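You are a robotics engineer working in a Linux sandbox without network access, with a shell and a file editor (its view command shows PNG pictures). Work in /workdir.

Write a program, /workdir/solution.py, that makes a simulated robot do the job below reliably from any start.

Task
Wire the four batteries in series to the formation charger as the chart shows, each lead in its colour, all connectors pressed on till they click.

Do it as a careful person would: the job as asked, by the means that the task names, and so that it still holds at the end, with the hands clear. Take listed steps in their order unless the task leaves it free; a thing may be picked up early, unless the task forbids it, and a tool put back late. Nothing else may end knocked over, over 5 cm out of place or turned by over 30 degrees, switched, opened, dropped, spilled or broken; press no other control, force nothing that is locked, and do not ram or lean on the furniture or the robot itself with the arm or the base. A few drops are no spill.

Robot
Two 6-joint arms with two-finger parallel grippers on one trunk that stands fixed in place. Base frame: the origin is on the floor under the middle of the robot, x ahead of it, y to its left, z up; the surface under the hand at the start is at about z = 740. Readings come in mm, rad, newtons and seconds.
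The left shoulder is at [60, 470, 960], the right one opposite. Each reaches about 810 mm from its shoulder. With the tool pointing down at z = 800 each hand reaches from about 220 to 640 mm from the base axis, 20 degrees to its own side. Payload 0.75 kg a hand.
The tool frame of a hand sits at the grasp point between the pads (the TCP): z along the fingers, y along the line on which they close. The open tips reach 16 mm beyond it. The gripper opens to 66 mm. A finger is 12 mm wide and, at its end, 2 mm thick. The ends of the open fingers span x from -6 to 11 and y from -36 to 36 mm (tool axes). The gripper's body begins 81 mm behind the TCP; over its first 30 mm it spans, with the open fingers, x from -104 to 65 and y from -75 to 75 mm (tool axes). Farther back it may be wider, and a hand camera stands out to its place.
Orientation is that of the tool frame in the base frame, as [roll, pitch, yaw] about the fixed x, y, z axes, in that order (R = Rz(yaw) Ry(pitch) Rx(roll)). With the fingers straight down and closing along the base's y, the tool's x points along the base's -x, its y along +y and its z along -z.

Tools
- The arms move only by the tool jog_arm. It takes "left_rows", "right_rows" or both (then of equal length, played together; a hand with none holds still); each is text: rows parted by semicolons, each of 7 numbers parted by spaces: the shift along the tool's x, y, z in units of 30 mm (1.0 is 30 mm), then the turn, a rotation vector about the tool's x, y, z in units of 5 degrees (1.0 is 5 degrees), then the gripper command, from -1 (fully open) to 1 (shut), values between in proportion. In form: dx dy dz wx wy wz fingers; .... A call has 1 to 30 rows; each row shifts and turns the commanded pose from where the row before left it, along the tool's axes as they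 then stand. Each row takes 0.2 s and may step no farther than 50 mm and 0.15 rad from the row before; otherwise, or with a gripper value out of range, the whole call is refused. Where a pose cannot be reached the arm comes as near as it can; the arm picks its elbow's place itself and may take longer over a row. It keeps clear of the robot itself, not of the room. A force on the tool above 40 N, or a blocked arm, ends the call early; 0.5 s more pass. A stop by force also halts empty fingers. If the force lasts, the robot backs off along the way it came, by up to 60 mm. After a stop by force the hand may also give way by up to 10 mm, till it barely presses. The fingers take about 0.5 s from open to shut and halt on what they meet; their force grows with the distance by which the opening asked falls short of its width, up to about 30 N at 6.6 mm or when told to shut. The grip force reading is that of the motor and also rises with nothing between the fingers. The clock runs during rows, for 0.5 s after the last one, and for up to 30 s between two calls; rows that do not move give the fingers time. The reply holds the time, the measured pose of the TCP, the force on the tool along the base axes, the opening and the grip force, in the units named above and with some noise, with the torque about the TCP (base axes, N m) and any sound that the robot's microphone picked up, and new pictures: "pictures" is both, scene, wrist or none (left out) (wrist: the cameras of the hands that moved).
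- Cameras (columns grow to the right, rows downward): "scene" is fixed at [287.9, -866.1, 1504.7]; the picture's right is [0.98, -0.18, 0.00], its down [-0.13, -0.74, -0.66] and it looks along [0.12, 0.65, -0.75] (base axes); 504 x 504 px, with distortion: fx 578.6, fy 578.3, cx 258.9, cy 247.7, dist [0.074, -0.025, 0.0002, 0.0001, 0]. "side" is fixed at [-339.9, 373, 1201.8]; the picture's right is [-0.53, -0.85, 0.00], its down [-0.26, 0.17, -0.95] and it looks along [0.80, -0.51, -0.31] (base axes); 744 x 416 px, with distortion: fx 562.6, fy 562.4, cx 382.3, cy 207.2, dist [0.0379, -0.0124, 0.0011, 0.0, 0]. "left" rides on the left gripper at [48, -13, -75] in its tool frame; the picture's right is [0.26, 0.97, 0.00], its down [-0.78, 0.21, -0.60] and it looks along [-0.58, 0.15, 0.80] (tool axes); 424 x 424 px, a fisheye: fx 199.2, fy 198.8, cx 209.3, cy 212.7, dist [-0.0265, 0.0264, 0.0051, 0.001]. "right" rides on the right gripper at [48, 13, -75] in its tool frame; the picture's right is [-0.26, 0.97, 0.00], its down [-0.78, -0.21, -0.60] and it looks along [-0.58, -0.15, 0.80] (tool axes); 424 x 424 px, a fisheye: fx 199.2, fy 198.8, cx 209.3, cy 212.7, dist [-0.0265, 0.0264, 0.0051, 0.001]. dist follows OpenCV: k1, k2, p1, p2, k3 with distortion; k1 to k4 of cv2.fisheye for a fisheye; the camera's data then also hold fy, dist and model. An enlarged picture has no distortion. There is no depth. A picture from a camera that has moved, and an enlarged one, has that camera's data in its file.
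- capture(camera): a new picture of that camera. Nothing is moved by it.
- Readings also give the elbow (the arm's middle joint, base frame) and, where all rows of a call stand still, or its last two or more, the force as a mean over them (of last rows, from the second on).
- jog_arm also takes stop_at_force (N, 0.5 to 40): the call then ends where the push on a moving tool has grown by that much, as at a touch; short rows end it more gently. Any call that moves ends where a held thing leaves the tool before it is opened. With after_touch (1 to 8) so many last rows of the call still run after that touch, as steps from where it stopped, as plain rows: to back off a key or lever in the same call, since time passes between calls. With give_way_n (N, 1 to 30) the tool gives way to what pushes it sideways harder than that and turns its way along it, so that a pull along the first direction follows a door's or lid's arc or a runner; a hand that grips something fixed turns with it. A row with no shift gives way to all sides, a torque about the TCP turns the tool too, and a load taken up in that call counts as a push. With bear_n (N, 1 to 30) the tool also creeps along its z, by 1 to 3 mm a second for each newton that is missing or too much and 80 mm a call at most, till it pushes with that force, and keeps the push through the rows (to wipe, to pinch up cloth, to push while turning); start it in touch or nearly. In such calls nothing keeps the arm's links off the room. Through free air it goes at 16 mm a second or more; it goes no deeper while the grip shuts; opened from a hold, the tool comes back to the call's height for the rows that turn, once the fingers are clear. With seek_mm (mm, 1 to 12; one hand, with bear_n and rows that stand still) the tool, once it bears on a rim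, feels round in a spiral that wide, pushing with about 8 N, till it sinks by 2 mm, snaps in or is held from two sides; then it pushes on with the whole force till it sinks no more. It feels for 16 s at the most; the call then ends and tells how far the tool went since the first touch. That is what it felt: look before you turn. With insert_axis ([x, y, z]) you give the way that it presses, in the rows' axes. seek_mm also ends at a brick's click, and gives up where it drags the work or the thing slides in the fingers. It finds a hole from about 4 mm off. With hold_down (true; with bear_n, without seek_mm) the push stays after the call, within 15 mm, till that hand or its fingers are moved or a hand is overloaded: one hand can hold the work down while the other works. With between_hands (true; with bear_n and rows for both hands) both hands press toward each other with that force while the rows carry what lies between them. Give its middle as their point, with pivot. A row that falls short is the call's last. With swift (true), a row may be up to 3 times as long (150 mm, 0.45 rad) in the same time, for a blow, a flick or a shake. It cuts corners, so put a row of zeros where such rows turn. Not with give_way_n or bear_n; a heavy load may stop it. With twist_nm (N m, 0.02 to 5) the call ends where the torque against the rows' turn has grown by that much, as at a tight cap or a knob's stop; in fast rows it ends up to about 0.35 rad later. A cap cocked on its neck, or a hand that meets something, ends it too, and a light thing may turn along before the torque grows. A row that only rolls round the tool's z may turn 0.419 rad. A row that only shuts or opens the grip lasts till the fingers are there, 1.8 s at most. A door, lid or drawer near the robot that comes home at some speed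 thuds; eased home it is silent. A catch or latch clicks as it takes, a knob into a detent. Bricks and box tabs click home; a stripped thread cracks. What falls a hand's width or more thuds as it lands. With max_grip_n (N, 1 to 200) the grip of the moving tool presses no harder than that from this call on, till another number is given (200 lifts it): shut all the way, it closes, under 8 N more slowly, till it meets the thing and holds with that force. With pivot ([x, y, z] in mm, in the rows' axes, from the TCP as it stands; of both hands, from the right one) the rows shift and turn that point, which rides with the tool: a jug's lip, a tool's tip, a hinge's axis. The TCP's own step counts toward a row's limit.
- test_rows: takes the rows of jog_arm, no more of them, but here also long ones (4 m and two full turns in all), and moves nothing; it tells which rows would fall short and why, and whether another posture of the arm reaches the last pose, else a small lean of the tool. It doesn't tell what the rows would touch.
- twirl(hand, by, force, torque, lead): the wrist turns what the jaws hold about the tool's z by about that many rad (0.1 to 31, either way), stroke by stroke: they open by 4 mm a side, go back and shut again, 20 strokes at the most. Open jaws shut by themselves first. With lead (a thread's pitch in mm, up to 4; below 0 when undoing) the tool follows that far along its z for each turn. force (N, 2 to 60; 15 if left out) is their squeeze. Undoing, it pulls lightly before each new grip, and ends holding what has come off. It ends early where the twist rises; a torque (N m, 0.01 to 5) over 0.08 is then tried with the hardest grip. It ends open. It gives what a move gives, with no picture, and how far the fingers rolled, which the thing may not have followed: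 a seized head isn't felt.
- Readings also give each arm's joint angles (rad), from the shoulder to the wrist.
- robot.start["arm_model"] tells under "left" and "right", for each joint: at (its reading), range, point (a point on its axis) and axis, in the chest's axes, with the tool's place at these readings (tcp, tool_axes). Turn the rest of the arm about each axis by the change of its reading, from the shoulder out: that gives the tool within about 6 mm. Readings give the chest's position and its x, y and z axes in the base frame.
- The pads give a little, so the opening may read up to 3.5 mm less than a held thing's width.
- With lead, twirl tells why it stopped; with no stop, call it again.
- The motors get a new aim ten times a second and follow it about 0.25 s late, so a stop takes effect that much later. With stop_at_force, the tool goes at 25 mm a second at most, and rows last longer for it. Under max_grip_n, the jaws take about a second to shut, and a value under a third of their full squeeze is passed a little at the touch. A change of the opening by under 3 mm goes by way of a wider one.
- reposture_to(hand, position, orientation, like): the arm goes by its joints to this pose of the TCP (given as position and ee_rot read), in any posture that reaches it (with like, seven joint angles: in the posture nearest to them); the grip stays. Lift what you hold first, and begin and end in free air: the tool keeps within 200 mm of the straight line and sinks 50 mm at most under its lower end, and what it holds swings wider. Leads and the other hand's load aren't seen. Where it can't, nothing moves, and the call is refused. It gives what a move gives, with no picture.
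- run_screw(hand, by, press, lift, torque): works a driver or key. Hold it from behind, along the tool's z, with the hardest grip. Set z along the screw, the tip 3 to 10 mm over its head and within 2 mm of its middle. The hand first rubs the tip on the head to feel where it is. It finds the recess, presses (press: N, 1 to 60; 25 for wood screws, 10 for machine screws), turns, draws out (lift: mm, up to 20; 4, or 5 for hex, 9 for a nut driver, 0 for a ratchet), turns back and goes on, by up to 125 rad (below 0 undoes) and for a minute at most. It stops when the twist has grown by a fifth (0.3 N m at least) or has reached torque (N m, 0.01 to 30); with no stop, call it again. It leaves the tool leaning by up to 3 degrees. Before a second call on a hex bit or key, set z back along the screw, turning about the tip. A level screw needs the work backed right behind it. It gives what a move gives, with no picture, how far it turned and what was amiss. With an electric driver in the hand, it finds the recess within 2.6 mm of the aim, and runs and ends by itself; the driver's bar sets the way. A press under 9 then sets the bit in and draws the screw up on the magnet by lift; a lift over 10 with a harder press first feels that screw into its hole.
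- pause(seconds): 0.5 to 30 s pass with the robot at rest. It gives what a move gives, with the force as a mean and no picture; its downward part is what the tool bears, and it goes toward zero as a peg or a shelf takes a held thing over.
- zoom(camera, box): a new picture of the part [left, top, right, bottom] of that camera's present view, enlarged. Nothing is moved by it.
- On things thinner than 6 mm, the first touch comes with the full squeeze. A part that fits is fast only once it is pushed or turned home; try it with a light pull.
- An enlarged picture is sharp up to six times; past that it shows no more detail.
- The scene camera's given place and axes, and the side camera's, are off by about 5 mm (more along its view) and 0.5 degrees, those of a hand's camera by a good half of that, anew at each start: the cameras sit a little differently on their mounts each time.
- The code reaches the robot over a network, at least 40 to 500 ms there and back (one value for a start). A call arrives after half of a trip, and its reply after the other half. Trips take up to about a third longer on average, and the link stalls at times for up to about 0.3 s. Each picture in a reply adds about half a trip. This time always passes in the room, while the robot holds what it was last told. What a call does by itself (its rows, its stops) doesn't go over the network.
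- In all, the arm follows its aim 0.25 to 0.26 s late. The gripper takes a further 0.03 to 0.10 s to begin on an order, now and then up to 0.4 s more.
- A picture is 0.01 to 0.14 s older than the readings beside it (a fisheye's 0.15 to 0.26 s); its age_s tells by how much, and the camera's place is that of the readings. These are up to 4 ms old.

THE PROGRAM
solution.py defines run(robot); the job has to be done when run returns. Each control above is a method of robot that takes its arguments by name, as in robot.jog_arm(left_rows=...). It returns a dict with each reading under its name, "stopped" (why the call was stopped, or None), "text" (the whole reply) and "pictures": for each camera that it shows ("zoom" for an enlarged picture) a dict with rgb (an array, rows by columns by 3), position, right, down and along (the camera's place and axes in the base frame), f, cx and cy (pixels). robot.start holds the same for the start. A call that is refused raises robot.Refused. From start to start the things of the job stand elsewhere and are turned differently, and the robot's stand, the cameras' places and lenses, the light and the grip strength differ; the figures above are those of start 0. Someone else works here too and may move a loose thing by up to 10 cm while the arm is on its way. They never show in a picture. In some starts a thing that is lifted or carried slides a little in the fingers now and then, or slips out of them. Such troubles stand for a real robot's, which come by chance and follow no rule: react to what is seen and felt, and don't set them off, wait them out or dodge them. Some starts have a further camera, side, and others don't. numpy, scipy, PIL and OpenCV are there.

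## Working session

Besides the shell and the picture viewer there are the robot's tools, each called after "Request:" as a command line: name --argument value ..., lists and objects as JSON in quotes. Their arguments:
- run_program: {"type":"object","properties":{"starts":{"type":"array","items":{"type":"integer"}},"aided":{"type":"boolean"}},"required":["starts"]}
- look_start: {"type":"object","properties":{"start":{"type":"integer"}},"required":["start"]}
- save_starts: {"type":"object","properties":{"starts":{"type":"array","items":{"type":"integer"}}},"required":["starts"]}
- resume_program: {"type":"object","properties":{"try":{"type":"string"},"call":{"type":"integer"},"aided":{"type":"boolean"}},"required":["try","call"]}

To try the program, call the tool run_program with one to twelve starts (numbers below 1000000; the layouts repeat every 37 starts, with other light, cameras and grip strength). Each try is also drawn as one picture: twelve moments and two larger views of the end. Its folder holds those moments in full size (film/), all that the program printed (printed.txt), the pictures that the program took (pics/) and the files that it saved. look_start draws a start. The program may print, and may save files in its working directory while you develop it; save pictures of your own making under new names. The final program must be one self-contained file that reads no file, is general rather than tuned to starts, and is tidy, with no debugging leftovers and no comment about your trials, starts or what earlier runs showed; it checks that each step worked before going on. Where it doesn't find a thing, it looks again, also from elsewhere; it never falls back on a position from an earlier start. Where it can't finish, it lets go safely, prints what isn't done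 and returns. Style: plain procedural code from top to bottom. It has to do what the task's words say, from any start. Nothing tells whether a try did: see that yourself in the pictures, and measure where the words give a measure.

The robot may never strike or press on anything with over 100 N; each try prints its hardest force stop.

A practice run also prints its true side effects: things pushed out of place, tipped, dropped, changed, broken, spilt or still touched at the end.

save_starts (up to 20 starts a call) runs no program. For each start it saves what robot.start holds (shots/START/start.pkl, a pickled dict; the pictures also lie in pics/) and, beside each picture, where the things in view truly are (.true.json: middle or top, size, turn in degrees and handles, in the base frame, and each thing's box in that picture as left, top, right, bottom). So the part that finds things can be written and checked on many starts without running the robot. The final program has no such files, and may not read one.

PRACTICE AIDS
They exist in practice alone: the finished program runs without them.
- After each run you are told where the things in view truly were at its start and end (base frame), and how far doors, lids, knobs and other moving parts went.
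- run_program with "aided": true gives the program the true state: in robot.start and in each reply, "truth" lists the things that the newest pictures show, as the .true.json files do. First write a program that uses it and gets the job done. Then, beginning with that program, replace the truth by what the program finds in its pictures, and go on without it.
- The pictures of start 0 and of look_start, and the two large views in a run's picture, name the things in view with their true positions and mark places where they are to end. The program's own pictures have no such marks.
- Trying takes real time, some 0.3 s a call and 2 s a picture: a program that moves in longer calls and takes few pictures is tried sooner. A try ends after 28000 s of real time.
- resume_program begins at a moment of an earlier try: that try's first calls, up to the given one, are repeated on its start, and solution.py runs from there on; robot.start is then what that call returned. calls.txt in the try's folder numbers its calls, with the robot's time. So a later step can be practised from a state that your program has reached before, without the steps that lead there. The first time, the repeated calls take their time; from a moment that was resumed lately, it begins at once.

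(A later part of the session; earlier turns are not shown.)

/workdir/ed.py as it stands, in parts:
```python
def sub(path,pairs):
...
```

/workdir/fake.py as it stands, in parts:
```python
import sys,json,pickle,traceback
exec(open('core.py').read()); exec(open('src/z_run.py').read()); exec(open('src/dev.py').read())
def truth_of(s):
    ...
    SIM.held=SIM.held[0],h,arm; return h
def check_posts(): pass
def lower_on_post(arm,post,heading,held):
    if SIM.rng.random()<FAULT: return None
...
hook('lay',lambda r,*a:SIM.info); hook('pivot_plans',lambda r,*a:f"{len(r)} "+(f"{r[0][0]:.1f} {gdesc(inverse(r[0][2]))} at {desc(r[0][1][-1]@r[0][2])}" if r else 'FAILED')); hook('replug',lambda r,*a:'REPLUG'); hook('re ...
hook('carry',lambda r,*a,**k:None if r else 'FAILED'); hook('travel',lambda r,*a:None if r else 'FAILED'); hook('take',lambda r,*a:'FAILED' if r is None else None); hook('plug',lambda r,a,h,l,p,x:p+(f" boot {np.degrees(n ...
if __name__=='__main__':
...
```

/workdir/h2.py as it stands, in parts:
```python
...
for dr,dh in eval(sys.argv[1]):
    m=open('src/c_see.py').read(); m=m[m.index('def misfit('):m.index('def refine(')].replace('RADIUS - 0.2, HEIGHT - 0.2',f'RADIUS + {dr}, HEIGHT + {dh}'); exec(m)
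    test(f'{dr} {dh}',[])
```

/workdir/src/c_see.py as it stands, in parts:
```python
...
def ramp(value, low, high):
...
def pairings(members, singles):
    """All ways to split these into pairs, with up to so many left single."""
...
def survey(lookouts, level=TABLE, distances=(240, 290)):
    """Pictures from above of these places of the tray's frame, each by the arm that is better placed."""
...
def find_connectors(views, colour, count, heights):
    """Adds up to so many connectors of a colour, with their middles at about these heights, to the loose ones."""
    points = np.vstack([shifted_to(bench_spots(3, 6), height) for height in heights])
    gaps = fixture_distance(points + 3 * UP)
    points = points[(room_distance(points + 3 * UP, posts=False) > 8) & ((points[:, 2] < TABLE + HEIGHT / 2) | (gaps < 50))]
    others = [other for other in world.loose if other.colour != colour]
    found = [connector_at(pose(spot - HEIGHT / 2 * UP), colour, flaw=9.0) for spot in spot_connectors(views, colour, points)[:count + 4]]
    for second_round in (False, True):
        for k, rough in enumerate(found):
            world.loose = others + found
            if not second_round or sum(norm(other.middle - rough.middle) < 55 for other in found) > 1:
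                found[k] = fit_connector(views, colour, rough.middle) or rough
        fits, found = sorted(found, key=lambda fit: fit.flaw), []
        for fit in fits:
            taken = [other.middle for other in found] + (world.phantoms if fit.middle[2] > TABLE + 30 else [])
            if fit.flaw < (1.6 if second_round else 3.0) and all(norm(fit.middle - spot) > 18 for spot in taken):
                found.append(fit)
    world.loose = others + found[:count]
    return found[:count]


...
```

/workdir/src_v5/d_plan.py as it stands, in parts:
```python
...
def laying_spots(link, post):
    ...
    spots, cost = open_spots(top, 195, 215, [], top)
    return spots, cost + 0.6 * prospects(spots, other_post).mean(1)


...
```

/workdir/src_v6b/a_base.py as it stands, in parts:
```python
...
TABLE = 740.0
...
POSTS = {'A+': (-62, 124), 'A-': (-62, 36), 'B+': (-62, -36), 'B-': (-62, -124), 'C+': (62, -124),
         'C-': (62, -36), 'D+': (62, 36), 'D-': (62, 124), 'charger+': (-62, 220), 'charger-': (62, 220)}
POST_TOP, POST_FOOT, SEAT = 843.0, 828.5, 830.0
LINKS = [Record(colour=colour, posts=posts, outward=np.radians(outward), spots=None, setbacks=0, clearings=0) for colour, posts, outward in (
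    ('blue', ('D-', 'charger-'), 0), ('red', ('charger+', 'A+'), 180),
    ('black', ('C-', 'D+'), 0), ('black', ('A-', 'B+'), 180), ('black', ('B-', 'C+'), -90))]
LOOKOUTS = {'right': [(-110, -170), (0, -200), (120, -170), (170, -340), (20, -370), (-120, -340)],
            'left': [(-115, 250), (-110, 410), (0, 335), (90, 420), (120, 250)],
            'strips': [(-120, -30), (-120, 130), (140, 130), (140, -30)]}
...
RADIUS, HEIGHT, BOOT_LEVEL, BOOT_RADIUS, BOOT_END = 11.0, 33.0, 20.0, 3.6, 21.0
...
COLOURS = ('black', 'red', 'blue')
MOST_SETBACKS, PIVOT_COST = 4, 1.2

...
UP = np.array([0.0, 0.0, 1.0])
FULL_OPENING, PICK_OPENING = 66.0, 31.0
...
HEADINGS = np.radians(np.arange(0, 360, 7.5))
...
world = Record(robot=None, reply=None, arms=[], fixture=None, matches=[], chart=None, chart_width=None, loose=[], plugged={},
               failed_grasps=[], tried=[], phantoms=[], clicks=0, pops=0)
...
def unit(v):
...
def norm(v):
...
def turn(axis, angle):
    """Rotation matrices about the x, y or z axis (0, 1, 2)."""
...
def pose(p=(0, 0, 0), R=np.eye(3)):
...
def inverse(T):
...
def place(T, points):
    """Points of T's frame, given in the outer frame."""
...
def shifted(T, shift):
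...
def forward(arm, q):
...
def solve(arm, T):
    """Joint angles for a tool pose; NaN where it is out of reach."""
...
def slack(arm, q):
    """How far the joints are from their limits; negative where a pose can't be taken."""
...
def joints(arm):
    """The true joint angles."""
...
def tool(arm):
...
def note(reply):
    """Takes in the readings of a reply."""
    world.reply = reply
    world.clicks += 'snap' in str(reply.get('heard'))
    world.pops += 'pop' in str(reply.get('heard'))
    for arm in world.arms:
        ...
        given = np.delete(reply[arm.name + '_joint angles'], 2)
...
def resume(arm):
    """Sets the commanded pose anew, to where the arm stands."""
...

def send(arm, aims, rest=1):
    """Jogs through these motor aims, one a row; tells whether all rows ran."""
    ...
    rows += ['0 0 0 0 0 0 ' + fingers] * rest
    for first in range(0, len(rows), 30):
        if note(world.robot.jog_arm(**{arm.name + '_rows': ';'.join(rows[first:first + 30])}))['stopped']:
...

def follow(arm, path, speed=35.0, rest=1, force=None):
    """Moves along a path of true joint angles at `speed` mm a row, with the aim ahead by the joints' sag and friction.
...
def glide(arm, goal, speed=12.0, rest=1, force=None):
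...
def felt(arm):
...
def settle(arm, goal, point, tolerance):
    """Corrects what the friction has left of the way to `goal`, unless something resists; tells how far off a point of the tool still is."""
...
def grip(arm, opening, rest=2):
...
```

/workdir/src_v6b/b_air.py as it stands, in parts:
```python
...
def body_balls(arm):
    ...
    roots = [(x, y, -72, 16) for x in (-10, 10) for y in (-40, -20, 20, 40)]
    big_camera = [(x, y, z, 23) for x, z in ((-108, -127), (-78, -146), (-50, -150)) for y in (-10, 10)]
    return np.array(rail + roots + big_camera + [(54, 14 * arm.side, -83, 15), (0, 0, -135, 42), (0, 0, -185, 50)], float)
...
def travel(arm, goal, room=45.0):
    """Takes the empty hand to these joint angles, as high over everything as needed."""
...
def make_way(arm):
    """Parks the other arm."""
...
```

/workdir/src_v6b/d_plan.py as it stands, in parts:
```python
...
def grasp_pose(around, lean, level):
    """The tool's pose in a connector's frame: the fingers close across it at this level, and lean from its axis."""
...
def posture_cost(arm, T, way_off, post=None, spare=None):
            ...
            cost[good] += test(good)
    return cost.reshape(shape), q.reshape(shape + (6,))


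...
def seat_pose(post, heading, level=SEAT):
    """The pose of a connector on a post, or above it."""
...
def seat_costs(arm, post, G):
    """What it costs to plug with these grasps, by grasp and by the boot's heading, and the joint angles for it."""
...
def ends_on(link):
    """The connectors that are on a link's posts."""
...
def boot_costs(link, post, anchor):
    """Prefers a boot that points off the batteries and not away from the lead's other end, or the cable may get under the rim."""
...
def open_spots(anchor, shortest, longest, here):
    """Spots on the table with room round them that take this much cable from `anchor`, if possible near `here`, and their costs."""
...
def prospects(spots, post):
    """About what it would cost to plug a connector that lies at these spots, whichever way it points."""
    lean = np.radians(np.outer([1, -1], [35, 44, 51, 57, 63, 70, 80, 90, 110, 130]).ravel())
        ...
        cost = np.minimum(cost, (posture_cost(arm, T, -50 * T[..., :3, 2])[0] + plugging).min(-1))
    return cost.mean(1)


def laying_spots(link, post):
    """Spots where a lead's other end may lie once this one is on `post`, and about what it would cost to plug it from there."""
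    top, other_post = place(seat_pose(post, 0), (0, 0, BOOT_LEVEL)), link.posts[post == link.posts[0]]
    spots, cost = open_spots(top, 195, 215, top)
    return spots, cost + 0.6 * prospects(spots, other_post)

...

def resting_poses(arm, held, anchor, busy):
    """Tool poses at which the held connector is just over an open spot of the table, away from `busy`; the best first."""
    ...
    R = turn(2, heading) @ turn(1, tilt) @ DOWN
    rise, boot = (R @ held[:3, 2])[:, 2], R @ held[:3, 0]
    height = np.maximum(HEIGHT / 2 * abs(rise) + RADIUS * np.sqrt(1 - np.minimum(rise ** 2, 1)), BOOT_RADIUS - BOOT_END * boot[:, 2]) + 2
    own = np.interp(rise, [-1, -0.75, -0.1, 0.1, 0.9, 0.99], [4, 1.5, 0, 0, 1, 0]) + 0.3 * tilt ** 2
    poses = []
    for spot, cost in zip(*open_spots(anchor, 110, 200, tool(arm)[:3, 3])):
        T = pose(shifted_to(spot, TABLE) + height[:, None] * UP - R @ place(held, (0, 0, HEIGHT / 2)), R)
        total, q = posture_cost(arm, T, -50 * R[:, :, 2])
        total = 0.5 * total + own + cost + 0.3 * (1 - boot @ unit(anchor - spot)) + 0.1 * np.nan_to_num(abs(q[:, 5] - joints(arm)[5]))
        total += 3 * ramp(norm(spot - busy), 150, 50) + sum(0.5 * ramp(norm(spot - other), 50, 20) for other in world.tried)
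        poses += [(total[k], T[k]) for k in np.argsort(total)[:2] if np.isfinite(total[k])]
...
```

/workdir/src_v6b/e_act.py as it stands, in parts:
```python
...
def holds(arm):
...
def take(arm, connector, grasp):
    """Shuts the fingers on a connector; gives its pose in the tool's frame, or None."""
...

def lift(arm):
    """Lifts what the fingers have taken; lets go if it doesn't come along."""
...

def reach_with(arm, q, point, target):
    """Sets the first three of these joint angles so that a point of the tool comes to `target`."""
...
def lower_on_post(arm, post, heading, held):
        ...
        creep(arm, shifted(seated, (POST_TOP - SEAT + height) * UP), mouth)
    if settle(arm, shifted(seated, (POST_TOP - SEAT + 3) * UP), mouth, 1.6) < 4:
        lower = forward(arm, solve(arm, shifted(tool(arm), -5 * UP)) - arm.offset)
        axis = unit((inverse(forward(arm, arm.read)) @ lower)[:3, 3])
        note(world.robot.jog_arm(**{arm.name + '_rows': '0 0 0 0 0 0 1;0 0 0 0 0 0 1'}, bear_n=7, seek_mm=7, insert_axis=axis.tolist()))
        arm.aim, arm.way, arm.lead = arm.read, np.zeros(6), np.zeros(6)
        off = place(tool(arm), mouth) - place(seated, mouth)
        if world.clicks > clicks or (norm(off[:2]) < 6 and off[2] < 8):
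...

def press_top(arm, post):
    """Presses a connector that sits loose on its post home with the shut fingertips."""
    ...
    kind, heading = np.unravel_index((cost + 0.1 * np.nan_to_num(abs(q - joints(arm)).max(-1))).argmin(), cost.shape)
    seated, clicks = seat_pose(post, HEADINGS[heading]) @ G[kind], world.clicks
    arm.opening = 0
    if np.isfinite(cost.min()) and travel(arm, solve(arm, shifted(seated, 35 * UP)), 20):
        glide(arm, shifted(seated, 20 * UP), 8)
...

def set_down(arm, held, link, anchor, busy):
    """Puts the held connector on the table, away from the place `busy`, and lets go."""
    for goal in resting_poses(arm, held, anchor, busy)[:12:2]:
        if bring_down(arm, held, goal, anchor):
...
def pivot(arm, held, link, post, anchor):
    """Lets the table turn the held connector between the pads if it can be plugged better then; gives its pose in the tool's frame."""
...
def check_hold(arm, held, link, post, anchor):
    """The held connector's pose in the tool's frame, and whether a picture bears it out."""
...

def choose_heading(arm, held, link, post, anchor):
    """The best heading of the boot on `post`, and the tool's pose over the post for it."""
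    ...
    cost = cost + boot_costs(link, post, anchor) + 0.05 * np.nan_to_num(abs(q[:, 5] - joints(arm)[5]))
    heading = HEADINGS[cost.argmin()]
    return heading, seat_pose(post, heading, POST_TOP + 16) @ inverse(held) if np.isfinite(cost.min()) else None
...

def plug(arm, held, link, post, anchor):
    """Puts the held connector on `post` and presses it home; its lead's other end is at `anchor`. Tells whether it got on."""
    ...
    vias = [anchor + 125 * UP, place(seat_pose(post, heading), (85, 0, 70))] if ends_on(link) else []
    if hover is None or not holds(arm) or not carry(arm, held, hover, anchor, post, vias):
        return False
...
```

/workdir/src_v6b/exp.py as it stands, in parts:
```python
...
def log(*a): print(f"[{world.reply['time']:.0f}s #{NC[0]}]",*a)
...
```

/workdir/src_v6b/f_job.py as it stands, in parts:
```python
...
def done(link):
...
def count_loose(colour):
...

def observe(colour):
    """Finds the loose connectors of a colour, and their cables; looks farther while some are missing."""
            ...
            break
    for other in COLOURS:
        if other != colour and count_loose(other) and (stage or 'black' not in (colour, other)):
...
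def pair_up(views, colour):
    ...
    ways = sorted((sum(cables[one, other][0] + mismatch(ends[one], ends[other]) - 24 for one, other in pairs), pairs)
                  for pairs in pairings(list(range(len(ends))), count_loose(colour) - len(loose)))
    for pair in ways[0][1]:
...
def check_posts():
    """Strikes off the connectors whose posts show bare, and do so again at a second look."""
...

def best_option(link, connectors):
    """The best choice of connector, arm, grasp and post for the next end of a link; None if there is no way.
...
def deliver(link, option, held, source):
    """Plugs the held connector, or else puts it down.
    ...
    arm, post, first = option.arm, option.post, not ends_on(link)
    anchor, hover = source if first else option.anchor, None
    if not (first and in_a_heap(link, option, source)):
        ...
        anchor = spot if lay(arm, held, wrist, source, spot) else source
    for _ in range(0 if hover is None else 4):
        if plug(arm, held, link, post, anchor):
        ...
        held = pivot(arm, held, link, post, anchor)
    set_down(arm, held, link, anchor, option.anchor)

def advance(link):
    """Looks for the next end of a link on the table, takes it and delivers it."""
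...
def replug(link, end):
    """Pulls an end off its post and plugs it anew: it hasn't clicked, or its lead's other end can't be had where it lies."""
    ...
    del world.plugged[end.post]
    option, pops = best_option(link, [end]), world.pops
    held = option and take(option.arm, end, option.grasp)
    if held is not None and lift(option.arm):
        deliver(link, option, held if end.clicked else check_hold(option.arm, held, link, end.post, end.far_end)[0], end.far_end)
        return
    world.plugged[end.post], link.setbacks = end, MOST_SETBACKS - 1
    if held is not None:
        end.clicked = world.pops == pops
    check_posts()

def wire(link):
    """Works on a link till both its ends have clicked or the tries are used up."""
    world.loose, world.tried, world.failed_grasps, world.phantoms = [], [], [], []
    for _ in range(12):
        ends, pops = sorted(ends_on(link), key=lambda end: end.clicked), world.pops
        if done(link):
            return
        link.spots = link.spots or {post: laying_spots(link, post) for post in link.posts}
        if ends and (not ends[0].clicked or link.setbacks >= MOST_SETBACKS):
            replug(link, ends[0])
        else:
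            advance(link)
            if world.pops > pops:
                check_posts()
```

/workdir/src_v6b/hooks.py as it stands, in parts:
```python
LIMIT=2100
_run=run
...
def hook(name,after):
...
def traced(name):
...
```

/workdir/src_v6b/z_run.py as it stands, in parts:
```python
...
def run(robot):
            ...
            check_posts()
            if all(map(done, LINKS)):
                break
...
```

```bash
cd /workdir && python3 - <<'E'
from ed import sub
sub('src/a_base.py',[
("MOST_SETBACKS, PIVOT_COST = 4, 1.2","MOST_SETBACKS, PIVOT_COST, PATIENCE = 4, 1.2, 4200.0"),
("""    world.clicks += 'snap' in str(reply.get('heard'))
    world.pops += 'pop' in str(reply.get('heard'))""","""    world.clicks += 'snap' in str(reply.get('heard'))
    world.pops += 'pop' in str(reply.get('heard'))"""),
])
sub('src/b_air.py',[
("big_camera = [(x, y, z, 23) for x, z in ((-108, -127), (-78, -146), (-50, -150)) for y in (-10, 10)]",
 "big_camera = [(x, y, z, radius) for x, z, radius in ((-108, -127, 29), (-78, -146, 25), (-50, -150, 23)) for y in (-10, 10)]")])
sub('src/d_plan.py',[("open_spots(top, 195, 215, top)","open_spots(top, 212, 235, top)")])
sub('src/e_act.py',[
(("def lift(arm):","def reach_with("),'''def pull_off(arm):
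    """Pulls harder and harder on the held connector till it pops out of its click."""
    pops = world.pops
    for force in range(10, 36, 5):
        if world.pops == pops and holds(arm):
            follow(arm, [solve(arm, shifted(tool(arm), 2 * UP))], rest=2, force=-force)


def lift(arm):
    """Lifts what the fingers have taken; lets go if it doesn't come along."""
    start = tool(arm)
    if glide(arm, shifted(start, 32 * UP), 8, force=0) and holds(arm) and tool(arm)[2, 3] > start[2, 3] + 12:
        world.failed_grasps.pop()
        return True
    let_go(arm)
    return False


def let_go(arm):
    """Opens the fingers, draws them off the connector and takes the hand straight up, so that it hooks no cable."""
    grip(arm, PICK_OPENING, 4)
    for steps in (((24, 4), (12, 20), (0, 30), (-15, 40)), ((0, 55), (0, 30), (20, 15))):
        goals = [shifted(tool(arm) @ pose((0, 0, -back)), rise * UP) for back, rise in steps]
        for goal in sorted(goals, key=lambda goal: slack(arm, solve(arm, goal)) < 0):
            if glide(arm, goal, 10):
                break


'''),
(("def press_top(arm, post):","    seated, clicks = seat_pose(post, HEADINGS[heading])"),'''def press_top(post):
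    """Presses a connector that sits loose on its post home with the shut fingertips."""
    lean = np.radians([0, 12, -12, 24, -24, 35, -35, 45, -45])
    G, costs = grasp_pose(0, lean, HEIGHT + 3.5 * np.cos(lean) + 4.5 * abs(np.sin(lean))), []
    for arm in world.arms:
        cost, q = seat_costs(arm, post, G)
        costs.append(cost + 0.1 * np.nan_to_num(abs(q - joints(arm)).max(-1)) + 0.5 * arm.parked)
    which, kind, heading = np.unravel_index(np.argmin(costs), np.shape(costs))
    arm = world.arms[which]
    make_way(arm)
'''),
("    if np.isfinite(cost.min()) and travel(arm, solve(arm, shifted(seated, 35 * UP)), 20):","    if np.isfinite(np.min(costs)) and travel(arm, solve(arm, shifted(seated, 35 * UP)), 20):"),
("            press_top(arm, post)","            press_top(post)"),
(("def choose_heading(","    heading = HEADINGS[cost.argmin()]"),'''def choose_heading(arm, held, link, post, anchor, failed=()):
    """The best heading of the boot on `post`, if possible none of those that have failed, and the tool's pose over the post for it."""
    cost, q = (value[0] for value in seat_costs(arm, post, inverse(held)[None]))
    cost = cost + boot_costs(link, post, anchor) + 0.05 * np.nan_to_num(abs(q[:, 5] - joints(arm)[5]))
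    cost += sum(0.4 * ramp(np.cos(HEADINGS - heading), 0.85, 1) for heading in failed)
'''),
(("def plug(arm","    if hover is None or not holds"),'''def plug(arm, held, link, post, anchor, failed):
    """Puts the held connector on `post` and presses it home; its lead's other end is at `anchor`. Tells whether it got on.

    It comes in backwards, so that the cable trails; after each try in the list `failed` it comes from farther out.
    """
    heading, hover = choose_heading(arm, held, link, post, anchor, failed)
    way = unit(turn(2, heading)[:, 0] + 1.3 * len(failed) * turn(2, link.outward)[:, 0])
    vias = [anchor + (125 + 25 * len(failed)) * UP, place(world.fixture, 85 * way + (*POSTS[post], SEAT + 70))] if ends_on(link) else []
    failed.append(heading)
'''),
("    if settle(arm, shifted(seated, (POST_TOP - SEAT + 3) * UP), mouth, 1.6) < 4:\n        lower = forward(arm, solve(arm, shifted(tool(arm), -5 * UP)) - arm.offset)\n",
 "    error = settle(arm, shifted(seated, (POST_TOP - SEAT + 3) * UP), mouth, 1.6)\n    lower = forward(arm, solve(arm, shifted(tool(arm), -5 * UP)) - arm.offset)\n    if error < 4 and np.isfinite(lower).all():\n"),
])
sub('src/f_job.py',[
(("def observe(colour):","    for other in COLOURS:"),'''def dubious(connector):
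    """Whether this may be no connector at all, but a dark spot on the batteries or a knot of cables."""
    return connector.colour == 'black' and (connector.middle[2] > TABLE + 35 or connector.flaw > 0.9)


def observe(colour):
    """Finds the loose connectors of a colour, and their cables; looks farther while some are missing."""
    near, far = ('right', 'left') if colour == 'black' else ('left', 'right')
    views, count = [], count_loose(colour)
    for stage, side in enumerate((near, 'strips', far)):
        views += survey(LOOKOUTS[side])
        world.loose = []
        found = find_connectors(views, colour, count, [753])
        if stage and len(found) < count:
            found = find_connectors(views, colour, count, [753, 775, 795, 815])
        if len(found) == count and all(connector.middle[2] < TABLE + 35 for connector in found):
            break
'''),
("""                  for pairs in pairings(list(range(len(ends))), count_loose(colour) - len(loose)))""",
"""                  for pairs in pairings(list(range(len(ends))), count_loose(colour) - len(loose) + 2 * sum(map(dubious, loose))))"""),
("def best_option(link, connectors):",'''def surplus():
    """By how many the connectors that count as clicked exceed the clicks less the pops that were heard."""
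    return sum(end.clicked for end in world.plugged.values()) - world.clicks + world.pops


def mend(former_surplus):
    """After a pop, strikes off the connector that has come off, or presses on them all till the one that sits loose has clicked."""
    check_posts()
    for post in list(world.plugged)[::-1]:
        if surplus() > former_surplus:
            press_top(post)


def best_option(link, connectors):'''),
(("    for _ in range(0 if hover is None else 4):","    set_down(arm, held, link, anchor, option.anchor)"),'''    failed = []
    while hover is not None and not plug(arm, held, link, post, anchor, failed):
        held, seen = check_hold(arm, held, link, post, anchor)
        if not seen or world.pops > pops or len(failed) == 3:
            break
        held = pivot(arm, held, link, post, anchor)
        hover = choose_heading(arm, held, link, post, anchor)[1]
    if post not in world.plugged:
    '''),
("    anchor, hover = source if first else option.anchor, None","    anchor, hover, pops = source if first else option.anchor, None, world.pops"),
("""    held = option and take(option.arm, end, option.grasp)
    if held is not None and lift(option.arm):
        deliver(link, option, held if end.clicked else check_hold(option.arm, held, link, end.post, end.far_end)[0], end.far_end)
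""","""    held = option and take(option.arm, end, option.grasp)
    if held is not None and end.clicked:
        pull_off(option.arm)
    if held is not None and lift(option.arm):
        deliver(link, option, check_hold(option.arm, held, link, end.post, end.far_end)[0], end.far_end)
"""),
("        end.clicked = world.pops == pops","        end.clicked = (end.clicked or world.clicks > clicks) and world.pops == pops"),
("    option, pops = best_option(link, [end]), world.pops","    option, clicks, pops = best_option(link, [end]), world.clicks, world.pops"),
(("def wire(link):",None),'''def wire(link):
    """Works on a link till both its ends have clicked or the tries are used up."""
    world.loose, world.tried, world.failed_grasps, world.phantoms = [], [], [], []
    for _ in range(12):
        ends, former_surplus = sorted(ends_on(link), key=lambda end: end.clicked), surplus()
        if done(link) or world.reply['time'] > PATIENCE:
            return
        link.spots = link.spots or {post: laying_spots(link, post) for post in link.posts}
        if ends and (not ends[0].clicked or link.setbacks >= MOST_SETBACKS):
            replug(link, ends[0])
        else:
            advance(link)
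        if surplus() > former_surplus:
            mend(former_surplus)


'''),
])
sub('src/c_see.py',[
("""            taken = [other.middle for other in found] + (world.phantoms if fit.middle[2] > TABLE + 30 else [])
            if fit.flaw < (1.6 if second_round else 3.0) and all(norm(fit.middle - spot) > 18 for spot in taken):""",
"""            refuted = sum(norm(fit.middle - spot) < 18 for spot in world.phantoms) > (fit.middle[2] < TABLE + 30)
            if fit.flaw < (1.6 if second_round else 3.0) and not refuted and all(norm(fit.middle - other.middle) > 18 for other in found):""")])
E
sed -n '/^def deliver/,/^def advance/p' src/f_job.py; grep -n "press_top\|lambda r,arm,held,l,p,a" src/hooks.py fake.py | cut -c1-160
```

```text
def deliver(link, option, held, source):
    """Plugs the held connector, or else puts it down.

    A first end's partner, now at `source`, is laid where it is easy to find, or out of the way if this lead isn't to be plugged yet.
    """
    arm, post, first = option.arm, option.post, not ends_on(link)
    anchor, hover, pops = source if first else option.anchor, None, world.pops
    if not (first and in_a_heap(link, option, source)):
        held = pivot(arm, held, link, post, anchor)
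        hover = choose_heading(arm, held, link, post, option.anchor)[1]
    if first:
        spot, wrist = (parking_spot(arm, source, option.anchor), tool(arm)) if hover is None else (option.anchor, hover)
        link.setbacks, link.clearings = 0, link.clearings + (hover is None)
        world.tried.append(spot)
        anchor = spot if lay(arm, held, wrist, source, spot) else source
    failed = []
    while hover is not None and not plug(arm, held, link, post, anchor, failed):
        held, seen = check_hold(arm, held, link, post, anchor)
        if not seen or world.pops > pops or len(failed) == 3:
            break
        held = pivot(arm, held, link, post, anchor)
        hover = choose_heading(arm, held, link, post, anchor)[1]
    if post not in world.plugged:
        set_down(arm, held, link, anchor, option.anchor)


def advance(link):
src/hooks.py:62:hook('pivot',lambda r,arm,held,l,p,a:None if r is held and seating_cost(arm,p,r)<2 else ('UNCHANGED' if r is held else gdesc(inverse(r)))+f' cos
src/hooks.py:78:hook('plug',lambda r,arm,held,l,p,a:p+' '+('OFF' if p not in world.plugged else 'CLICKED' if world.plugged[p].clicked else 'UNCLICKED'))
src/hooks.py:95:            r=s0(arm,aims,rest); e=loc((tool(arm)@held)[:3,3] if name!='press_top' else place(tool(arm),(2.9,0,16)))-(*POSTS[post],0); f=world.r
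src/hooks.py:109:for n in('lower_on_post','bear_down','press_top'): traced(n)
```

```bash
cd /workdir && python3 - <<'E'
from ed import sub
sub('src/a_base.py',[
("def send(arm, aims, rest=1):",'''def jog(arm, rows, **options):
    """Runs these rows and tells whether they all ran. A stop or a search leaves the commanded pose where the arm stands."""
    try:
        stopped = note(world.robot.jog_arm(**{arm.name + '_rows': ';'.join(rows)}, **options))['stopped']
    except world.robot.Refused:
        resume(arm)
        return False
    if stopped or options:
        arm.aim, arm.way, arm.lead = arm.read, np.zeros(6), np.zeros(6)
    return not stopped


def send(arm, aims, rest=1):'''),
(("    for first in range(0, len(rows), 30):","def follow("),'''    return all(jog(arm, rows[first:first + 30]) for first in range(0, len(rows), 30))


''')])
sub('src/e_act.py',[
(("        note(world.robot.jog_arm(**{arm.name + '_rows': '0 0 0 0 0 0 1;","        off = place(tool(arm), mouth) - place(seated, mouth)"),
"        jog(arm, ['0 0 0 0 0 0 1'] * 2, bear_n=7, seek_mm=7, insert_axis=axis.tolist())\n")])
sub('src/z_run.py',[("            if all(map(done, LINKS)):","            if all(map(done, LINKS)) or world.reply['time'] > PATIENCE:")])
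sub('src/hooks.py',[("lambda r,arm,held,l,p,a:p+' '","lambda r,arm,held,l,p,a,f:p+' '"),
("for n in('lower_on_post','bear_down','press_top'): traced(n)","for n in('lower_on_post','bear_down'): traced(n)\nhook('press_top',lambda r,p:f'{p} clicks {world.clicks} pops {world.pops}')\nhook('mend',lambda r,s:f'{s} -> {surplus()}')\nhook('pull_off',lambda r,a:f'pops {world.pops} F {felt(a)}')"),
("LIMIT=2100","LIMIT=2500")])
sub('fake.py',[("hook('plug',lambda r,a,h,l,p,x:","hook('plug',lambda r,a,h,l,p,x,f:"),("def check_posts(): pass","def check_posts(): pass\ndef pull_off(arm): world.pops+=1")])
E
./build.sh; export OMP_NUM_THREADS=1; (python3 fake.py f 4 11 12 13 > /tmp/f1.txt 2>&1 &); python3 fake.py f 27 33 36 > /tmp/f2.txt 2>&1; sleep 100; cat /tmp/f1.txt /tmp/f2.txt | cut -c1-200
```

```text
== 4 [525, -50] done 5 moves 1 pivots 0 replugs 0 fails 0 67s
== 11 [525, -100] done 5 moves 0 pivots 2 replugs 0 fails 0 74s
== 12 [525, -100] done 5 moves 0 pivots 2 replugs 0 fails 0 67s
== 13 [525, -100] done 5 moves 0 pivots 2 replugs 0 fails 0 60s
== 27 [525, 0] done 5 moves 0 pivots 1 replugs 0 fails 0 61s
== 33 [525, -150] done 5 moves 4 pivots 6 replugs 1 fails 4 88s
best_option 0.33+1.28 left (64.0,415.0,756.0) tilt 0 top@0 boot@102/0 charger- lean -24 s 11.0 off 0.0 around -165  
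lay True [-142.  371.]->[-43. 385.] top 1046 near src 2 end off 9 rows 31 
plug charger- boot 112 
best_option 1.97+0.00 left (-47.9,388.3,751.0) tilt 90 top@-57 boot@-147/88 D- lean -90 s 8.0 off 0.0 around -173  
pivot_plans 37 4.4 lean -51 s 7.9 off 0.1 around -173 at (-13.0,365.0,751.0) tilt 90 top@135 boot@45/83 
plug D- boot 142 
best_option 0.23+0.91 left (-149.0,315.0,756.0) tilt 0 top@0 boot@-122/0 charger+ lean -12 s 11.0 off 0.0 around 158  cpu 4
lay True [ 53. 362.]->[-103.  395.] top 1055 near src 2 end off 6 rows 46 
plug charger+ boot 128 
best_option 2.02+0.00 left (-97.6,365.6,751.0) tilt 90 top@-90 boot@0/64 A+ lean -100 s 8.0 off 0.0 around -165  
pivot_plans 151 1.4 lean -57 s 8.0 off 0.0 around -165 at (-143.0,175.0,751.0) tilt 90 top@-150 boot@-60/75 cpu 4
plug A+ boot 165 
best_option 0.12+1.41 right (64.0,-283.0,756.0) tilt 0 top@0 boot@-93/0 C- lean -12 s 11.0 off 0.0 around 158  
lay True [-141. -330.]->[  97. -235.] top 1042 near src 3 end off 8 rows 36 
plug C- boot -67 
best_option 7.29+0.00 right (100.1,-233.8,751.0) tilt 90 top@49 boot@139/21 D+ lean 90 s 5.5 off 0.0 around 68  
pivot_plans 0 FAILED 
resting_poses (77.0,-195.0,753.0) tilt 90 top@60 boot@150/22 
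best_option 7.27+0.00 right (76.3,-195.2,751.6) tilt 90 top@60 boot@150/23 D+ lean 112 s 8.0 off 0.0 around 60  
pivot_plans 0 FAILED 
resting_poses (77.0,-195.0,753.6) tilt 92 top@45 boot@134/30 
best_option 7.27+0.00 right (76.2,-195.3,752.1) tilt 92 top@45 boot@134/30 D+ lean 112 s 8.0 off 0.0 around 60  
pivot_plans 0 FAILED 
resting_poses (147.0,-175.0,753.6) tilt 92 top@45 boot@134/30 
best_option 7.28+0.00 right (146.1,-175.3,751.6) tilt 92 top@45 boot@134/30 D+ lean 112 s 8.0 off 0.0 around 60  
pivot_plans 0 FAILED 
resting_poses (117.0,-195.0,753.6) tilt 92 top@45 boot@134/30 
best_option 0.14+2.63 right (62.0,-36.0,846.5) tilt 0 top@0 boot@-67/0 C- lean -12 s 11.0 off 0.0 around 158  
lay True [ 116. -195.]->[  57. -235.] top 1061 near src 2 end off 6 rows 24 
plug C- boot -75 
replug REPLUG 
best_option 6.10+0.00 right (39.2,-226.8,751.0) tilt 90 top@44 boot@134/27 D+ lean -70 s 30.2 off 0.0 around -120  
plug D+ boot -150 
best_option 0.11+0.76 right (54.0,-339.0,756.0) tilt 0 top@0 boot@151/0 B+ lean 0 s 11.0 off 0.0 around -173  
lay True [-151. -383.]->[-123. -225.] top 1051 near src 2 end off 4 rows 36 
plug B+ boot -128 
best_option 1.69+0.00 right (-125.2,-220.2,751.0) tilt 90 top@155 boot@65/4 A- lean 44 s 30.2 off 0.0 around -83  
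plug A- boot -150 
best_option 0.08+0.58 right (-84.0,-368.0,756.0) tilt 0 top@0 boot@-31/0 B- lean 0 s 11.0 off 0.0 around 23  
lay True [ -11. -199.]->[ -63. -315.] top 1062 near src 4 end off 6 rows 37 
plug B- boot -83 
best_option 1.35+0.00 right (-67.7,-295.2,751.0) tilt 90 top@54 boot@144/-2 C+ lean 44 s 30.2 off 0.0 around 98  
plug C+ boot -173 
== 36 [525, -100] done 5 moves 0 pivots 0 replugs 0 fails 0 68s
```

```bash
cd /workdir && cat > s7.py <<'E'
import re,glob,sys,numpy as np
for f in sorted(sum([glob.glob(f'runs/{r}_start*/log.txt') for r in sys.argv[1:]],[])):
    L=open(f).read().split('\n')
    for i,l in enumerate(L):
        m=re.search(r'resting_poses \(([-\d.]+),([-\d.]+),([-\d.]+)\)(.*)',l)
        if not m: continue
        p=np.array([float(m[k]) for k in(1,2)]); 
        j=next((j for j in range(i,len(L)) if ' observe ' in L[j]),None)
        if j is None or any('FAILED' in x for x in L[i:j]): continue
        C=[]
        for x in L[j+1:]:
            n=re.match(r'\s+\w+ \(([-\d.]+),([-\d.]+),([-\d.]+)\)(.*?)flaw',x)
            if not n: break
            C.append((np.linalg.norm(p-[float(n[1]),float(n[2])]).round(),n[4]))
        print(f[5:-8],p,m[4][:32],'->',min(C) if C else None)
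E
python3 s7.py 024 025 026 027 028; grep -h "best_option [4-9]\.[0-9]*+0.00" runs/02[678]_*/log.txt | cut -c1-120 | awk 'NR%2==0' | head -40
```

```text
025_start64 [-13. 365.]  tilt 90 top@90 boot@-0/-15  -> (np.float64(11.0), ' tilt 93 top@63 boot@-27/2 ')
026_start37 [-133. -195.]  tilt 90 top@-60 boot@-150/-22  -> (np.float64(2.0), ' tilt 89 top@-80 boot@-170/-22 ')
026_start38 [ 57. 435.]  tilt 95 top@120 boot@-154/37  -> (np.float64(101.0), ' tilt 100 top@-153 boot@-113/77 ')
026_start38 [107. 415.]  tilt 95 top@105 boot@-168/30  -> (np.float64(53.0), ' tilt 91 top@7 boot@-79/67 ')
026_start38 [-123.  365.]  tilt 92 top@45 boot@-44/30  -> (np.float64(3.0), ' tilt 89 top@14 boot@-82/77 ')
026_start38 [-133.  355.]  tilt 95 top@-135 boot@-50/45  -> (np.float64(97.0), ' tilt 92 top@-179 boot@-92/61 ')
026_start40 [  17. -205.]  tilt 130 top@-90 boot@39/-37  -> (np.float64(22.0), ' tilt 92 top@-102 boot@168/-15 ')
026_start41 [ -43. -295.]  tilt 93 top@135 boot@48/45 cpu  -> (np.float64(52.0), ' tilt 90 top@125 boot@35/22 ')
026_start42 [-63. 365.]  tilt 100 top@60 boot@-27/15  -> (np.float64(15.0), ' tilt 88 top@1 boot@118/85 ')
026_start48 [-133. -195.]  tilt 90 top@-60 boot@30/-15 cpu -> (np.float64(19.0), ' tilt 94 top@-64 boot@24/22 ')
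026_start51 [-133.  355.]  tilt 82 top@60 boot@-29/-7  -> (np.float64(15.0), ' tilt 85 top@23 boot@-66/-8 ')
026_start51 [ 127. -195.]  tilt 100 top@-105 boot@-31/59  -> (np.float64(33.0), ' tilt 90 top@-22 boot@-112/48 ')
026_start51 [ 127. -195.]  tilt 111 top@-105 boot@-55/59  -> (np.float64(6.0), ' tilt 90 top@-52 boot@-142/34 ')
026_start53 [ 27. 375.]  tilt 90 top@45 boot@-45/-31  -> (np.float64(9.0), ' tilt 94 top@66 boot@-25/-13 ')
026_start53 [-133. -195.]  tilt 90 top@-45 boot@45/22  -> (np.float64(23.0), ' tilt 90 top@-1 boot@-91/14 ')
026_start53 [-133. -195.]  tilt 90 top@-60 boot@30/75  -> (np.float64(3.0), ' tilt 89 top@-6 boot@90/81 ')
026_start56 [-133. -195.]  tilt 90 top@-60 boot@30/60  -> (np.float64(27.0), ' tilt 126 top@19 boot@156/-45 ')
026_start56 [-133. -195.]  tilt 90 top@-60 boot@30/30  -> (np.float64(36.0), ' tilt 93 top@138 boot@49/19 ')
026_start56 [-133. -195.]  tilt 90 top@-60 boot@29/59  -> (np.float64(25.0), ' tilt 177 top@51 boot@30/3 ')
026_start56 [-133. -195.]  tilt 130 top@-75 boot@-97/48  -> (np.float64(34.0), ' tilt 75 top@63 boot@-6/-54 ')
026_start56 [-133. -195.]  tilt 120 top@-75 boot@-148/26  -> (np.float64(4.0), ' tilt 2 top@9 boot@-172/2 ')
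026_start56 [-133. -195.]  tilt 120 top@-60 boot@-176/-38  -> (np.float64(68.0), ' tilt 89 top@17 boot@106/-18 ')
026_start64 [-13. 365.]  tilt 90 top@60 boot@-30/-8  -> (np.float64(16.0), ' tilt 93 top@34 boot@-52/51 ')
026_start64 [-13. 365.]  tilt 90 top@90 boot@0/45  -> (np.float64(20.0), ' tilt 90 top@26 boot@-64/45 ')
026_start67 [147. 365.]  tilt 90 top@120 boot@-148/75  -> (np.float64(11.0), ' tilt 86 top@148 boot@50/64 ')
026_start67 [-133.  355.]  tilt 90 top@60 boot@-30/-45  -> (np.float64(9.0), ' tilt 131 top@106 boot@4/-13 ')
026_start67 [-103.  375.]  tilt 90 top@45 boot@-45/-8  -> (np.float64(10.0), ' tilt 101 top@67 boot@-22/7 ')
026_start67 [ 127. -195.]  tilt 135 top@-120 boot@-73/34  -> (np.float64(16.0), ' tilt 89 top@-161 boot@-70/46 ')
026_start70 [-123.  405.]  tilt 1 top@-150 boot@15/1  -> (np.float64(31.0), ' tilt 92 top@-168 boot@101/-19 ')
026_start70 [-103.  375.]  tilt 90 top@45 boot@-45/-8  -> (np.float64(5.0), ' tilt 88 top@18 boot@-72/19 ')
027_start101 [ 87. 375.]  tilt 96 top@45 boot@-50/-41  -> (np.float64(5.0), ' tilt 93 top@78 boot@-13/-19 ')
027_start101 [ 57. 385.]  tilt 89 top@45 boot@-45/-18  -> (np.float64(2.0), ' tilt 97 top@72 boot@-21/-22 ')
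027_start102 [107. 375.]  tilt 89 top@75 boot@-15/-19  -> (np.float64(5.0), ' tilt 86 top@80 boot@-10/3 ')
027_start103 [  77. -385.]  tilt 4 top@150 boot@-180/-3  -> (np.float64(21.0), ' tilt 90 top@-95 boot@175/-26 ')
027_start104 [  27. -405.]  tilt 4 top@150 boot@135/-3  -> (np.float64(13.0), ' tilt 91 top@-53 boot@23/84 ')
027_start105 [147. 365.]  tilt 9 top@-45 boot@-118/-3  -> (np.float64(11.0), ' tilt 87 top@116 boot@-151/38 ')
027_start106 [-103.  375.]  tilt 83 top@75 boot@163/-17  -> (np.float64(2.0), ' tilt 96 top@155 boot@-114/-11 ')
027_start108 [-33. 375.]  tilt 86 top@105 boot@-168/-41  -> (np.float64(4.0), ' tilt 89 top@102 boot@-168/-15 ')
027_start109 [107. 375.]  tilt 84 top@75 boot@-167/78  -> (np.float64(4.0), ' tilt 88 top@57 boot@148/48 ')
028_start152 [  87. -405.]  tilt 4 top@15 boot@-150/4  -> (np.float64(1.0), ' tilt 14 top@-69 boot@-143/-4 ')
028_start153 [-143.   95.]  tilt 90 top@-15 boot@-105/15  -> (np.float64(19.0), ' tilt 84 top@-8 boot@-98/0 ')
028_start159 [  67. -195.]  tilt 104 top@-135 boot@133/-7  -> (np.float64(18.0), ' tilt 37 top@55 boot@-13/-16 ')
028_start159 [ -53. -375.]  tilt 2 top@-90 boot@105/2  -> (np.float64(84.0), ' tilt 81 top@134 boot@25/65 ')
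028_start162 [  77. -195.]  tilt 80 top@-60 boot@62/71  -> (np.float64(12.0), ' tilt 90 top@-85 boot@-176/42 ')
028_start167 [ 97. 385.]  tilt 78 top@15 boot@-73/-7  -> (np.float64(41.0), ' tilt 98 top@60 boot@-29/5 ')
028_start167 [-143. -155.]  tilt 92 top@105 boot@16/38  -> (np.float64(11.0), ' tilt 92 top@70 boot@-20/12 ')
028_start175 [107. 375.]  tilt 87 top@105 boot@16/-20  -> (np.float64(15.0), ' tilt 86 top@161 boot@72/-23 ')
028_start175 [-133. -215.]  tilt 5 top@-90 boot@128/4  -> (np.float64(28.0), ' tilt 91 top@-141 boot@129/-14 ')
[1119s #474] best_option 5.91+0.00 left [-128.  358.] A+ lean -125 s 8.0 off 0.0 around -135 MOVE anchor [-62. 220.] cpu
[1718s #693] best_option 4.42+0.00 right [  15. -187.] C+ lean 70 s 8.0 off 0.0 around 98  anchor [ -62. -124.] cpu 7
[379s #162] best_option 5.76+0.00 left [-35. 378.] A+ lean -90 s 5.5 off 0.0 around 105 MOVE anchor [-62. 220.] cpu 5
[1114s #502] best_option 4.63+0.00 right [ -32. -194.] A- lean -80 s 30.2 off 0.0 around -60  anchor [-62. -36.] cpu 7
[521s #232] best_option 4.27+0.00 left [-105.  360.] A+ lean 112 s 5.5 off 0.0 around -98 MOVE anchor [-62. 220.] cpu 5
[855s #379] best_option 4.60+0.00 right [ 138. -204.] D+ lean -112 s 8.0 off 0.0 around -142 MOVE anchor [ 62. -36.] cpu
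[956s #416] best_option 6.07+0.00 right [ 160. -191.] D+ lean -90 s 14.0 off 0.0 around 158 MOVE anchor [ 62. -36.] 
[1046s #452] best_option 6.54+0.00 right [ 171. -220.] D+ lean 100 s 8.0 off 0.0 around 53 MOVE anchor [ 62. -36.] cpu 5
[1144s #489] best_option 6.83+0.00 right [ 133. -196.] D+ lean -80 s 30.2 off 0.0 around 135 MOVE anchor [ 62. -36.] cpu
[1333s #581] best_option 4.57+0.00 right [-117. -180.] A- lean 90 s 8.0 off 0.0 around 15 MOVE anchor [-62. -36.] cpu 8
[1236s #565] best_option 6.17+0.00 right [-109. -183.] A- lean -100 s 5.5 off 0.0 around -120 MOVE anchor [-62. -36.] cp
[1391s #631] best_option 6.72+0.00 right [-121. -138.] A- lean -70 s 8.0 off 0.0 around 165  anchor [-62. -36.] cpu 7
[1595s #726] best_option 8.35+0.00 right [-114. -179.] A- lean -140 s 8.0 off 0.0 around -105 MOVE anchor [-62. -36.] cp
[1797s #810] best_option 9.64+0.00 right [-131. -191.] A- lean -140 s 11.0 off 0.0 around 45 MOVE anchor [-62. -36.] cpu
[371s #161] best_option 4.50+0.00 left [  2. 366.] D- lean 90 s 5.5 off 0.0 around -53 MOVE anchor [ 62. 220.] 
[446s #195] best_option 4.02+0.00 left [ -1. 382.] D- lean -63 s 30.2 off 0.0 around 128  anchor [ 62. 220.] 
[1009s #429] best_option 5.36+0.00 right [ -25. -202.] D+ lean 80 s 8.0 off 0.0 around -98 MOVE anchor [ 62. -36.] 
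[380s #178] best_option 4.71+0.00 left [146. 351.] D- lean 90 s 5.5 off 0.0 around 15 MOVE anchor [ 62. 220.] 
[1107s #524] best_option 5.67+0.00 right [  39. -174.] D+ lean -90 s 5.5 off 0.0 around 82 MOVE anchor [ 62. -36.] 
[430s #212] best_option 4.18+0.00 left [-125.  331.] A+ lean -112 s 5.5 off 0.0 around 75 PIVOT anchor [-62. 220.] 
[746s #343] best_option 6.61+0.00 left [205. 169.] D- lean 140 s 5.5 off 0.0 around 23 PIVOT anchor [ 62. 220.] 
[1102s #489] best_option 4.11+0.00 right [-135. -187.] A- lean 70 s 30.2 off 0.0 around -53  anchor [-62. -36.] 
[1107s #432] best_option 4.59+0.00 right [ -59. -252.] A- lean 90 s 5.5 off 0.0 around -75  anchor [-62. -36.] 
[770s #346] best_option 4.66+0.00 right [  27. -166.] D+ lean 90 s 5.5 off 0.0 around 105  anchor [ 62. -36.] 
[1970s #784] best_option 9.83+0.00 right [  81. -201.] D+ lean 90 s 5.5 off 0.0 around 38  anchor [ 62. -36.] 
[332s #139] best_option 4.61+0.00 left [ 53. 390.] D- lean -70 s 30.2 off 0.0 around -120  anchor [ 62. 220.] 
[843s #353] best_option 7.26+0.00 right [ 152. -200.] D+ lean -112 s 8.0 off 0.0 around -142  anchor [ 62. -36.] 
[301s #134] best_option 4.13+0.00 left [-27. 385.] D- lean 57 s 30.2 off 0.0 around -98  anchor [ 62. 220.] 
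[1247s #536] best_option 4.47+0.00 right [ -66. -180.] A- lean -112 s 5.5 off 0.0 around 98  anchor [-62. -36.] 
[1320s #573] best_option 4.22+0.00 right [-132. -151.] A- lean -90 s 5.5 off 0.0 around 98  anchor [-62. -36.] 
[308s #124] best_option 5.47+0.00 left [-24. 362.] D- lean 112 s 5.5 off 0.0 around -105  anchor [ 62. 220.] 
[464s #190] best_option 5.73+0.00 left [ 94. 369.] D- lean 80 s 5.5 off 0.0 around -105  anchor [ 62. 220.] 
[522s #220] best_option 5.34+0.00 left [108. 360.] D- lean 57 s 5.5 off 0.0 around -105  anchor [ 62. 220.] 
```

```bash
cd /workdir && python3 - <<'E'
from ed import sub
sub('src/d_plan.py',[
('"""About what it would cost to plug a connector that lies at these spots, whichever way it points."""','"""About what it would cost to plug a connector that lies at these spots, by spot and by the heading of its top."""'),
("    return cost.mean(1)\n","    return cost\n"),
("cost + 0.6 * prospects(spots, other_post)","cost + 0.6 * prospects(spots, other_post).mean(1)"),
("def resting_poses(arm, held, anchor, busy):","def resting_poses(arm, held, post, anchor, busy):"),
("    rise, boot = (R @ held[:3, 2])[:, 2], R @ held[:3, 0]\n","    top, boot = R @ held[:3, 2], R @ held[:3, 0]\n    rise, pointing = top[:, 2], np.round(np.arctan2(top[:, 1], top[:, 0]) / HEADINGS[2]).astype(int)\n"),
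("""    poses = []
    for spot, cost in zip(*open_spots(anchor, 110, 200, tool(arm)[:3, 3])):
""","""    (spots, costs), poses = open_spots(anchor, 110, 200, tool(arm)[:3, 3]), []
    for spot, cost, later in zip(spots, costs, prospects(spots, post)):
"""),
("        total += 3 * ramp(norm(spot - busy), 150, 50) + sum(","        total += 0.15 * later.mean() + 0.3 * np.where(abs(rise) < 0.75, later[pointing], later.mean())\n        total += 3 * ramp(norm(spot - busy), 150, 50) + sum("),
])
sub('src/e_act.py',[("def set_down(arm, held, link, anchor, busy):","def set_down(arm, held, link, post, anchor, busy):"),
("    for goal in resting_poses(arm, held, anchor, busy)[:12:2]:","    for goal in resting_poses(arm, held, post, anchor, busy)[:12:2] if holds(arm) else ():"),
('"""Puts the held connector on the table, away from the place `busy`, and lets go."""','"""Puts the held connector on the table, away from the place `busy` and handy for `post`, and lets go."""')])
sub('src/f_job.py',[("set_down(arm, held, link, anchor, option.anchor)","set_down(arm, held, link, post, anchor, option.anchor)")])
E
./build.sh; export OMP_NUM_THREADS=1; (python3 fake.py f 4 27 > /tmp/f1.txt 2>&1 &); python3 fake.py v 33 > /tmp/f2.txt 2>&1; sleep 50; cat /tmp/f1.txt /tmp/f2.txt | cut -c1-200
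```

```text
== 4 [525, -50] done 5 moves 1 pivots 0 replugs 0 fails 0 62s
== 27 [525, 0] done 5 moves 0 pivots 1 replugs 0 fails 0 54s
== 33 [525, -150] done 5 moves 5 pivots 8 replugs 1 fails 5 98s
best_option 0.33+1.28 left (64.0,415.0,756.0) tilt 0 top@0 boot@102/0 charger- lean -24 s 11.0 off 0.0 around -165  
lay True [-142.  371.]->[-43. 385.] top 1046 near src 2 end off 9 rows 31 
plug charger- boot 112 
best_option 1.97+0.00 left (-47.9,388.3,751.0) tilt 90 top@-57 boot@-147/88 D- lean -90 s 8.0 off 0.0 around -173  
pivot_plans 37 4.4 lean -51 s 7.9 off 0.1 around -173 at (-13.0,365.0,751.0) tilt 90 top@135 boot@45/83 
plug D- boot 142 
best_option 0.23+0.91 left (-149.0,315.0,756.0) tilt 0 top@0 boot@-122/0 charger+ lean -12 s 11.0 off 0.0 around 158  cpu 4
lay True [ 53. 362.]->[-103.  395.] top 1055 near src 2 end off 6 rows 46 
plug charger+ boot 128 
best_option 2.02+0.00 left (-97.6,365.6,751.0) tilt 90 top@-90 boot@0/64 A+ lean -100 s 8.0 off 0.0 around -165  
pivot_plans 151 1.4 lean -57 s 8.0 off 0.0 around -165 at (-143.0,175.0,751.0) tilt 90 top@-150 boot@-60/75 cpu 4
plug A+ boot 165 
best_option 0.12+1.41 right (64.0,-283.0,756.0) tilt 0 top@0 boot@-93/0 C- lean -12 s 11.0 off 0.0 around 158  
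lay True [-141. -330.]->[  97. -235.] top 1042 near src 3 end off 8 rows 36 
plug C- boot -67 
best_option 7.29+0.00 right (100.1,-233.8,751.0) tilt 90 top@49 boot@139/21 D+ lean 90 s 5.5 off 0.0 around 68  
pivot_plans 0 FAILED 
resting_poses (77.0,-195.0,753.0) tilt 90 top@60 boot@150/22 
best_option 7.27+0.00 right (76.3,-195.2,751.6) tilt 90 top@60 boot@150/23 D+ lean 112 s 8.0 off 0.0 around 60  
pivot_plans 0 FAILED 
resting_poses (77.0,-195.0,753.6) tilt 92 top@45 boot@134/30 
best_option 7.27+0.00 right (76.2,-195.3,752.1) tilt 92 top@45 boot@134/30 D+ lean 112 s 8.0 off 0.0 around 60  
pivot_plans 0 FAILED 
resting_poses (117.0,-195.0,753.6) tilt 92 top@45 boot@134/30 
best_option 7.27+0.00 right (116.1,-195.3,751.8) tilt 92 top@45 boot@134/30 D+ lean 112 s 8.0 off 0.0 around 60  
pivot_plans 0 FAILED 
resting_poses (47.0,-215.0,753.6) tilt 92 top@30 boot@119/30 
best_option 0.47+3.12 right (62.0,-36.0,846.5) tilt 0 top@0 boot@-67/0 D+ lean -24 s 11.0 off 0.0 around 165  
lay True [  46. -215.]->[-133.   35.] top 1180 near src 1 end off 5 rows 63 
plug D+ boot -165 
replug REPLUG 
best_option 4.63+0.00 right (-140.8,33.0,751.0) tilt 90 top@44 boot@-46/27 C- lean 90 s 5.5 off 0.0 around -83  
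pivot_plans 0 FAILED 
resting_poses (-133.0,-5.0,753.0) tilt 90 top@180 boot@90/7 
best_option 1.50+0.00 right (-133.6,-5.5,752.0) tilt 90 top@180 boot@90/7 C- lean 44 s 30.2 off 0.0 around -83  
plug C- boot 7 
best_option 0.11+0.76 right (54.0,-339.0,756.0) tilt 0 top@0 boot@151/0 B+ lean 0 s 11.0 off 0.0 around -173  
lay True [-151. -383.]->[-123. -225.] top 1053 near src 3 end off 4 rows 36 
plug B+ boot -128 
best_option 2.92+0.00 right (-114.2,-223.2,751.0) tilt 90 top@26 boot@116/53 A- lean 90 s 8.0 off 0.0 around 15  
pivot_plans 252 1.3 lean 37 s 7.8 off 0.1 around 15 at (-123.0,-185.0,751.0) tilt 90 top@-45 boot@45/75 cpu 5
plug A- boot 180 
best_option 0.08+0.58 right (-84.0,-368.0,756.0) tilt 0 top@0 boot@-31/0 B- lean 0 s 11.0 off 0.0 around 23  
lay True [ -11. -199.]->[ -63. -315.] top 1067 near src 5 end off 10 rows 37 
plug B- boot -83 
best_option 0.66+0.00 right (-66.3,-305.0,751.0) tilt 90 top@-60 boot@30/69 C+ lean 44 s 11.0 off 0.0 around 15  
plug C+ boot -98 
```

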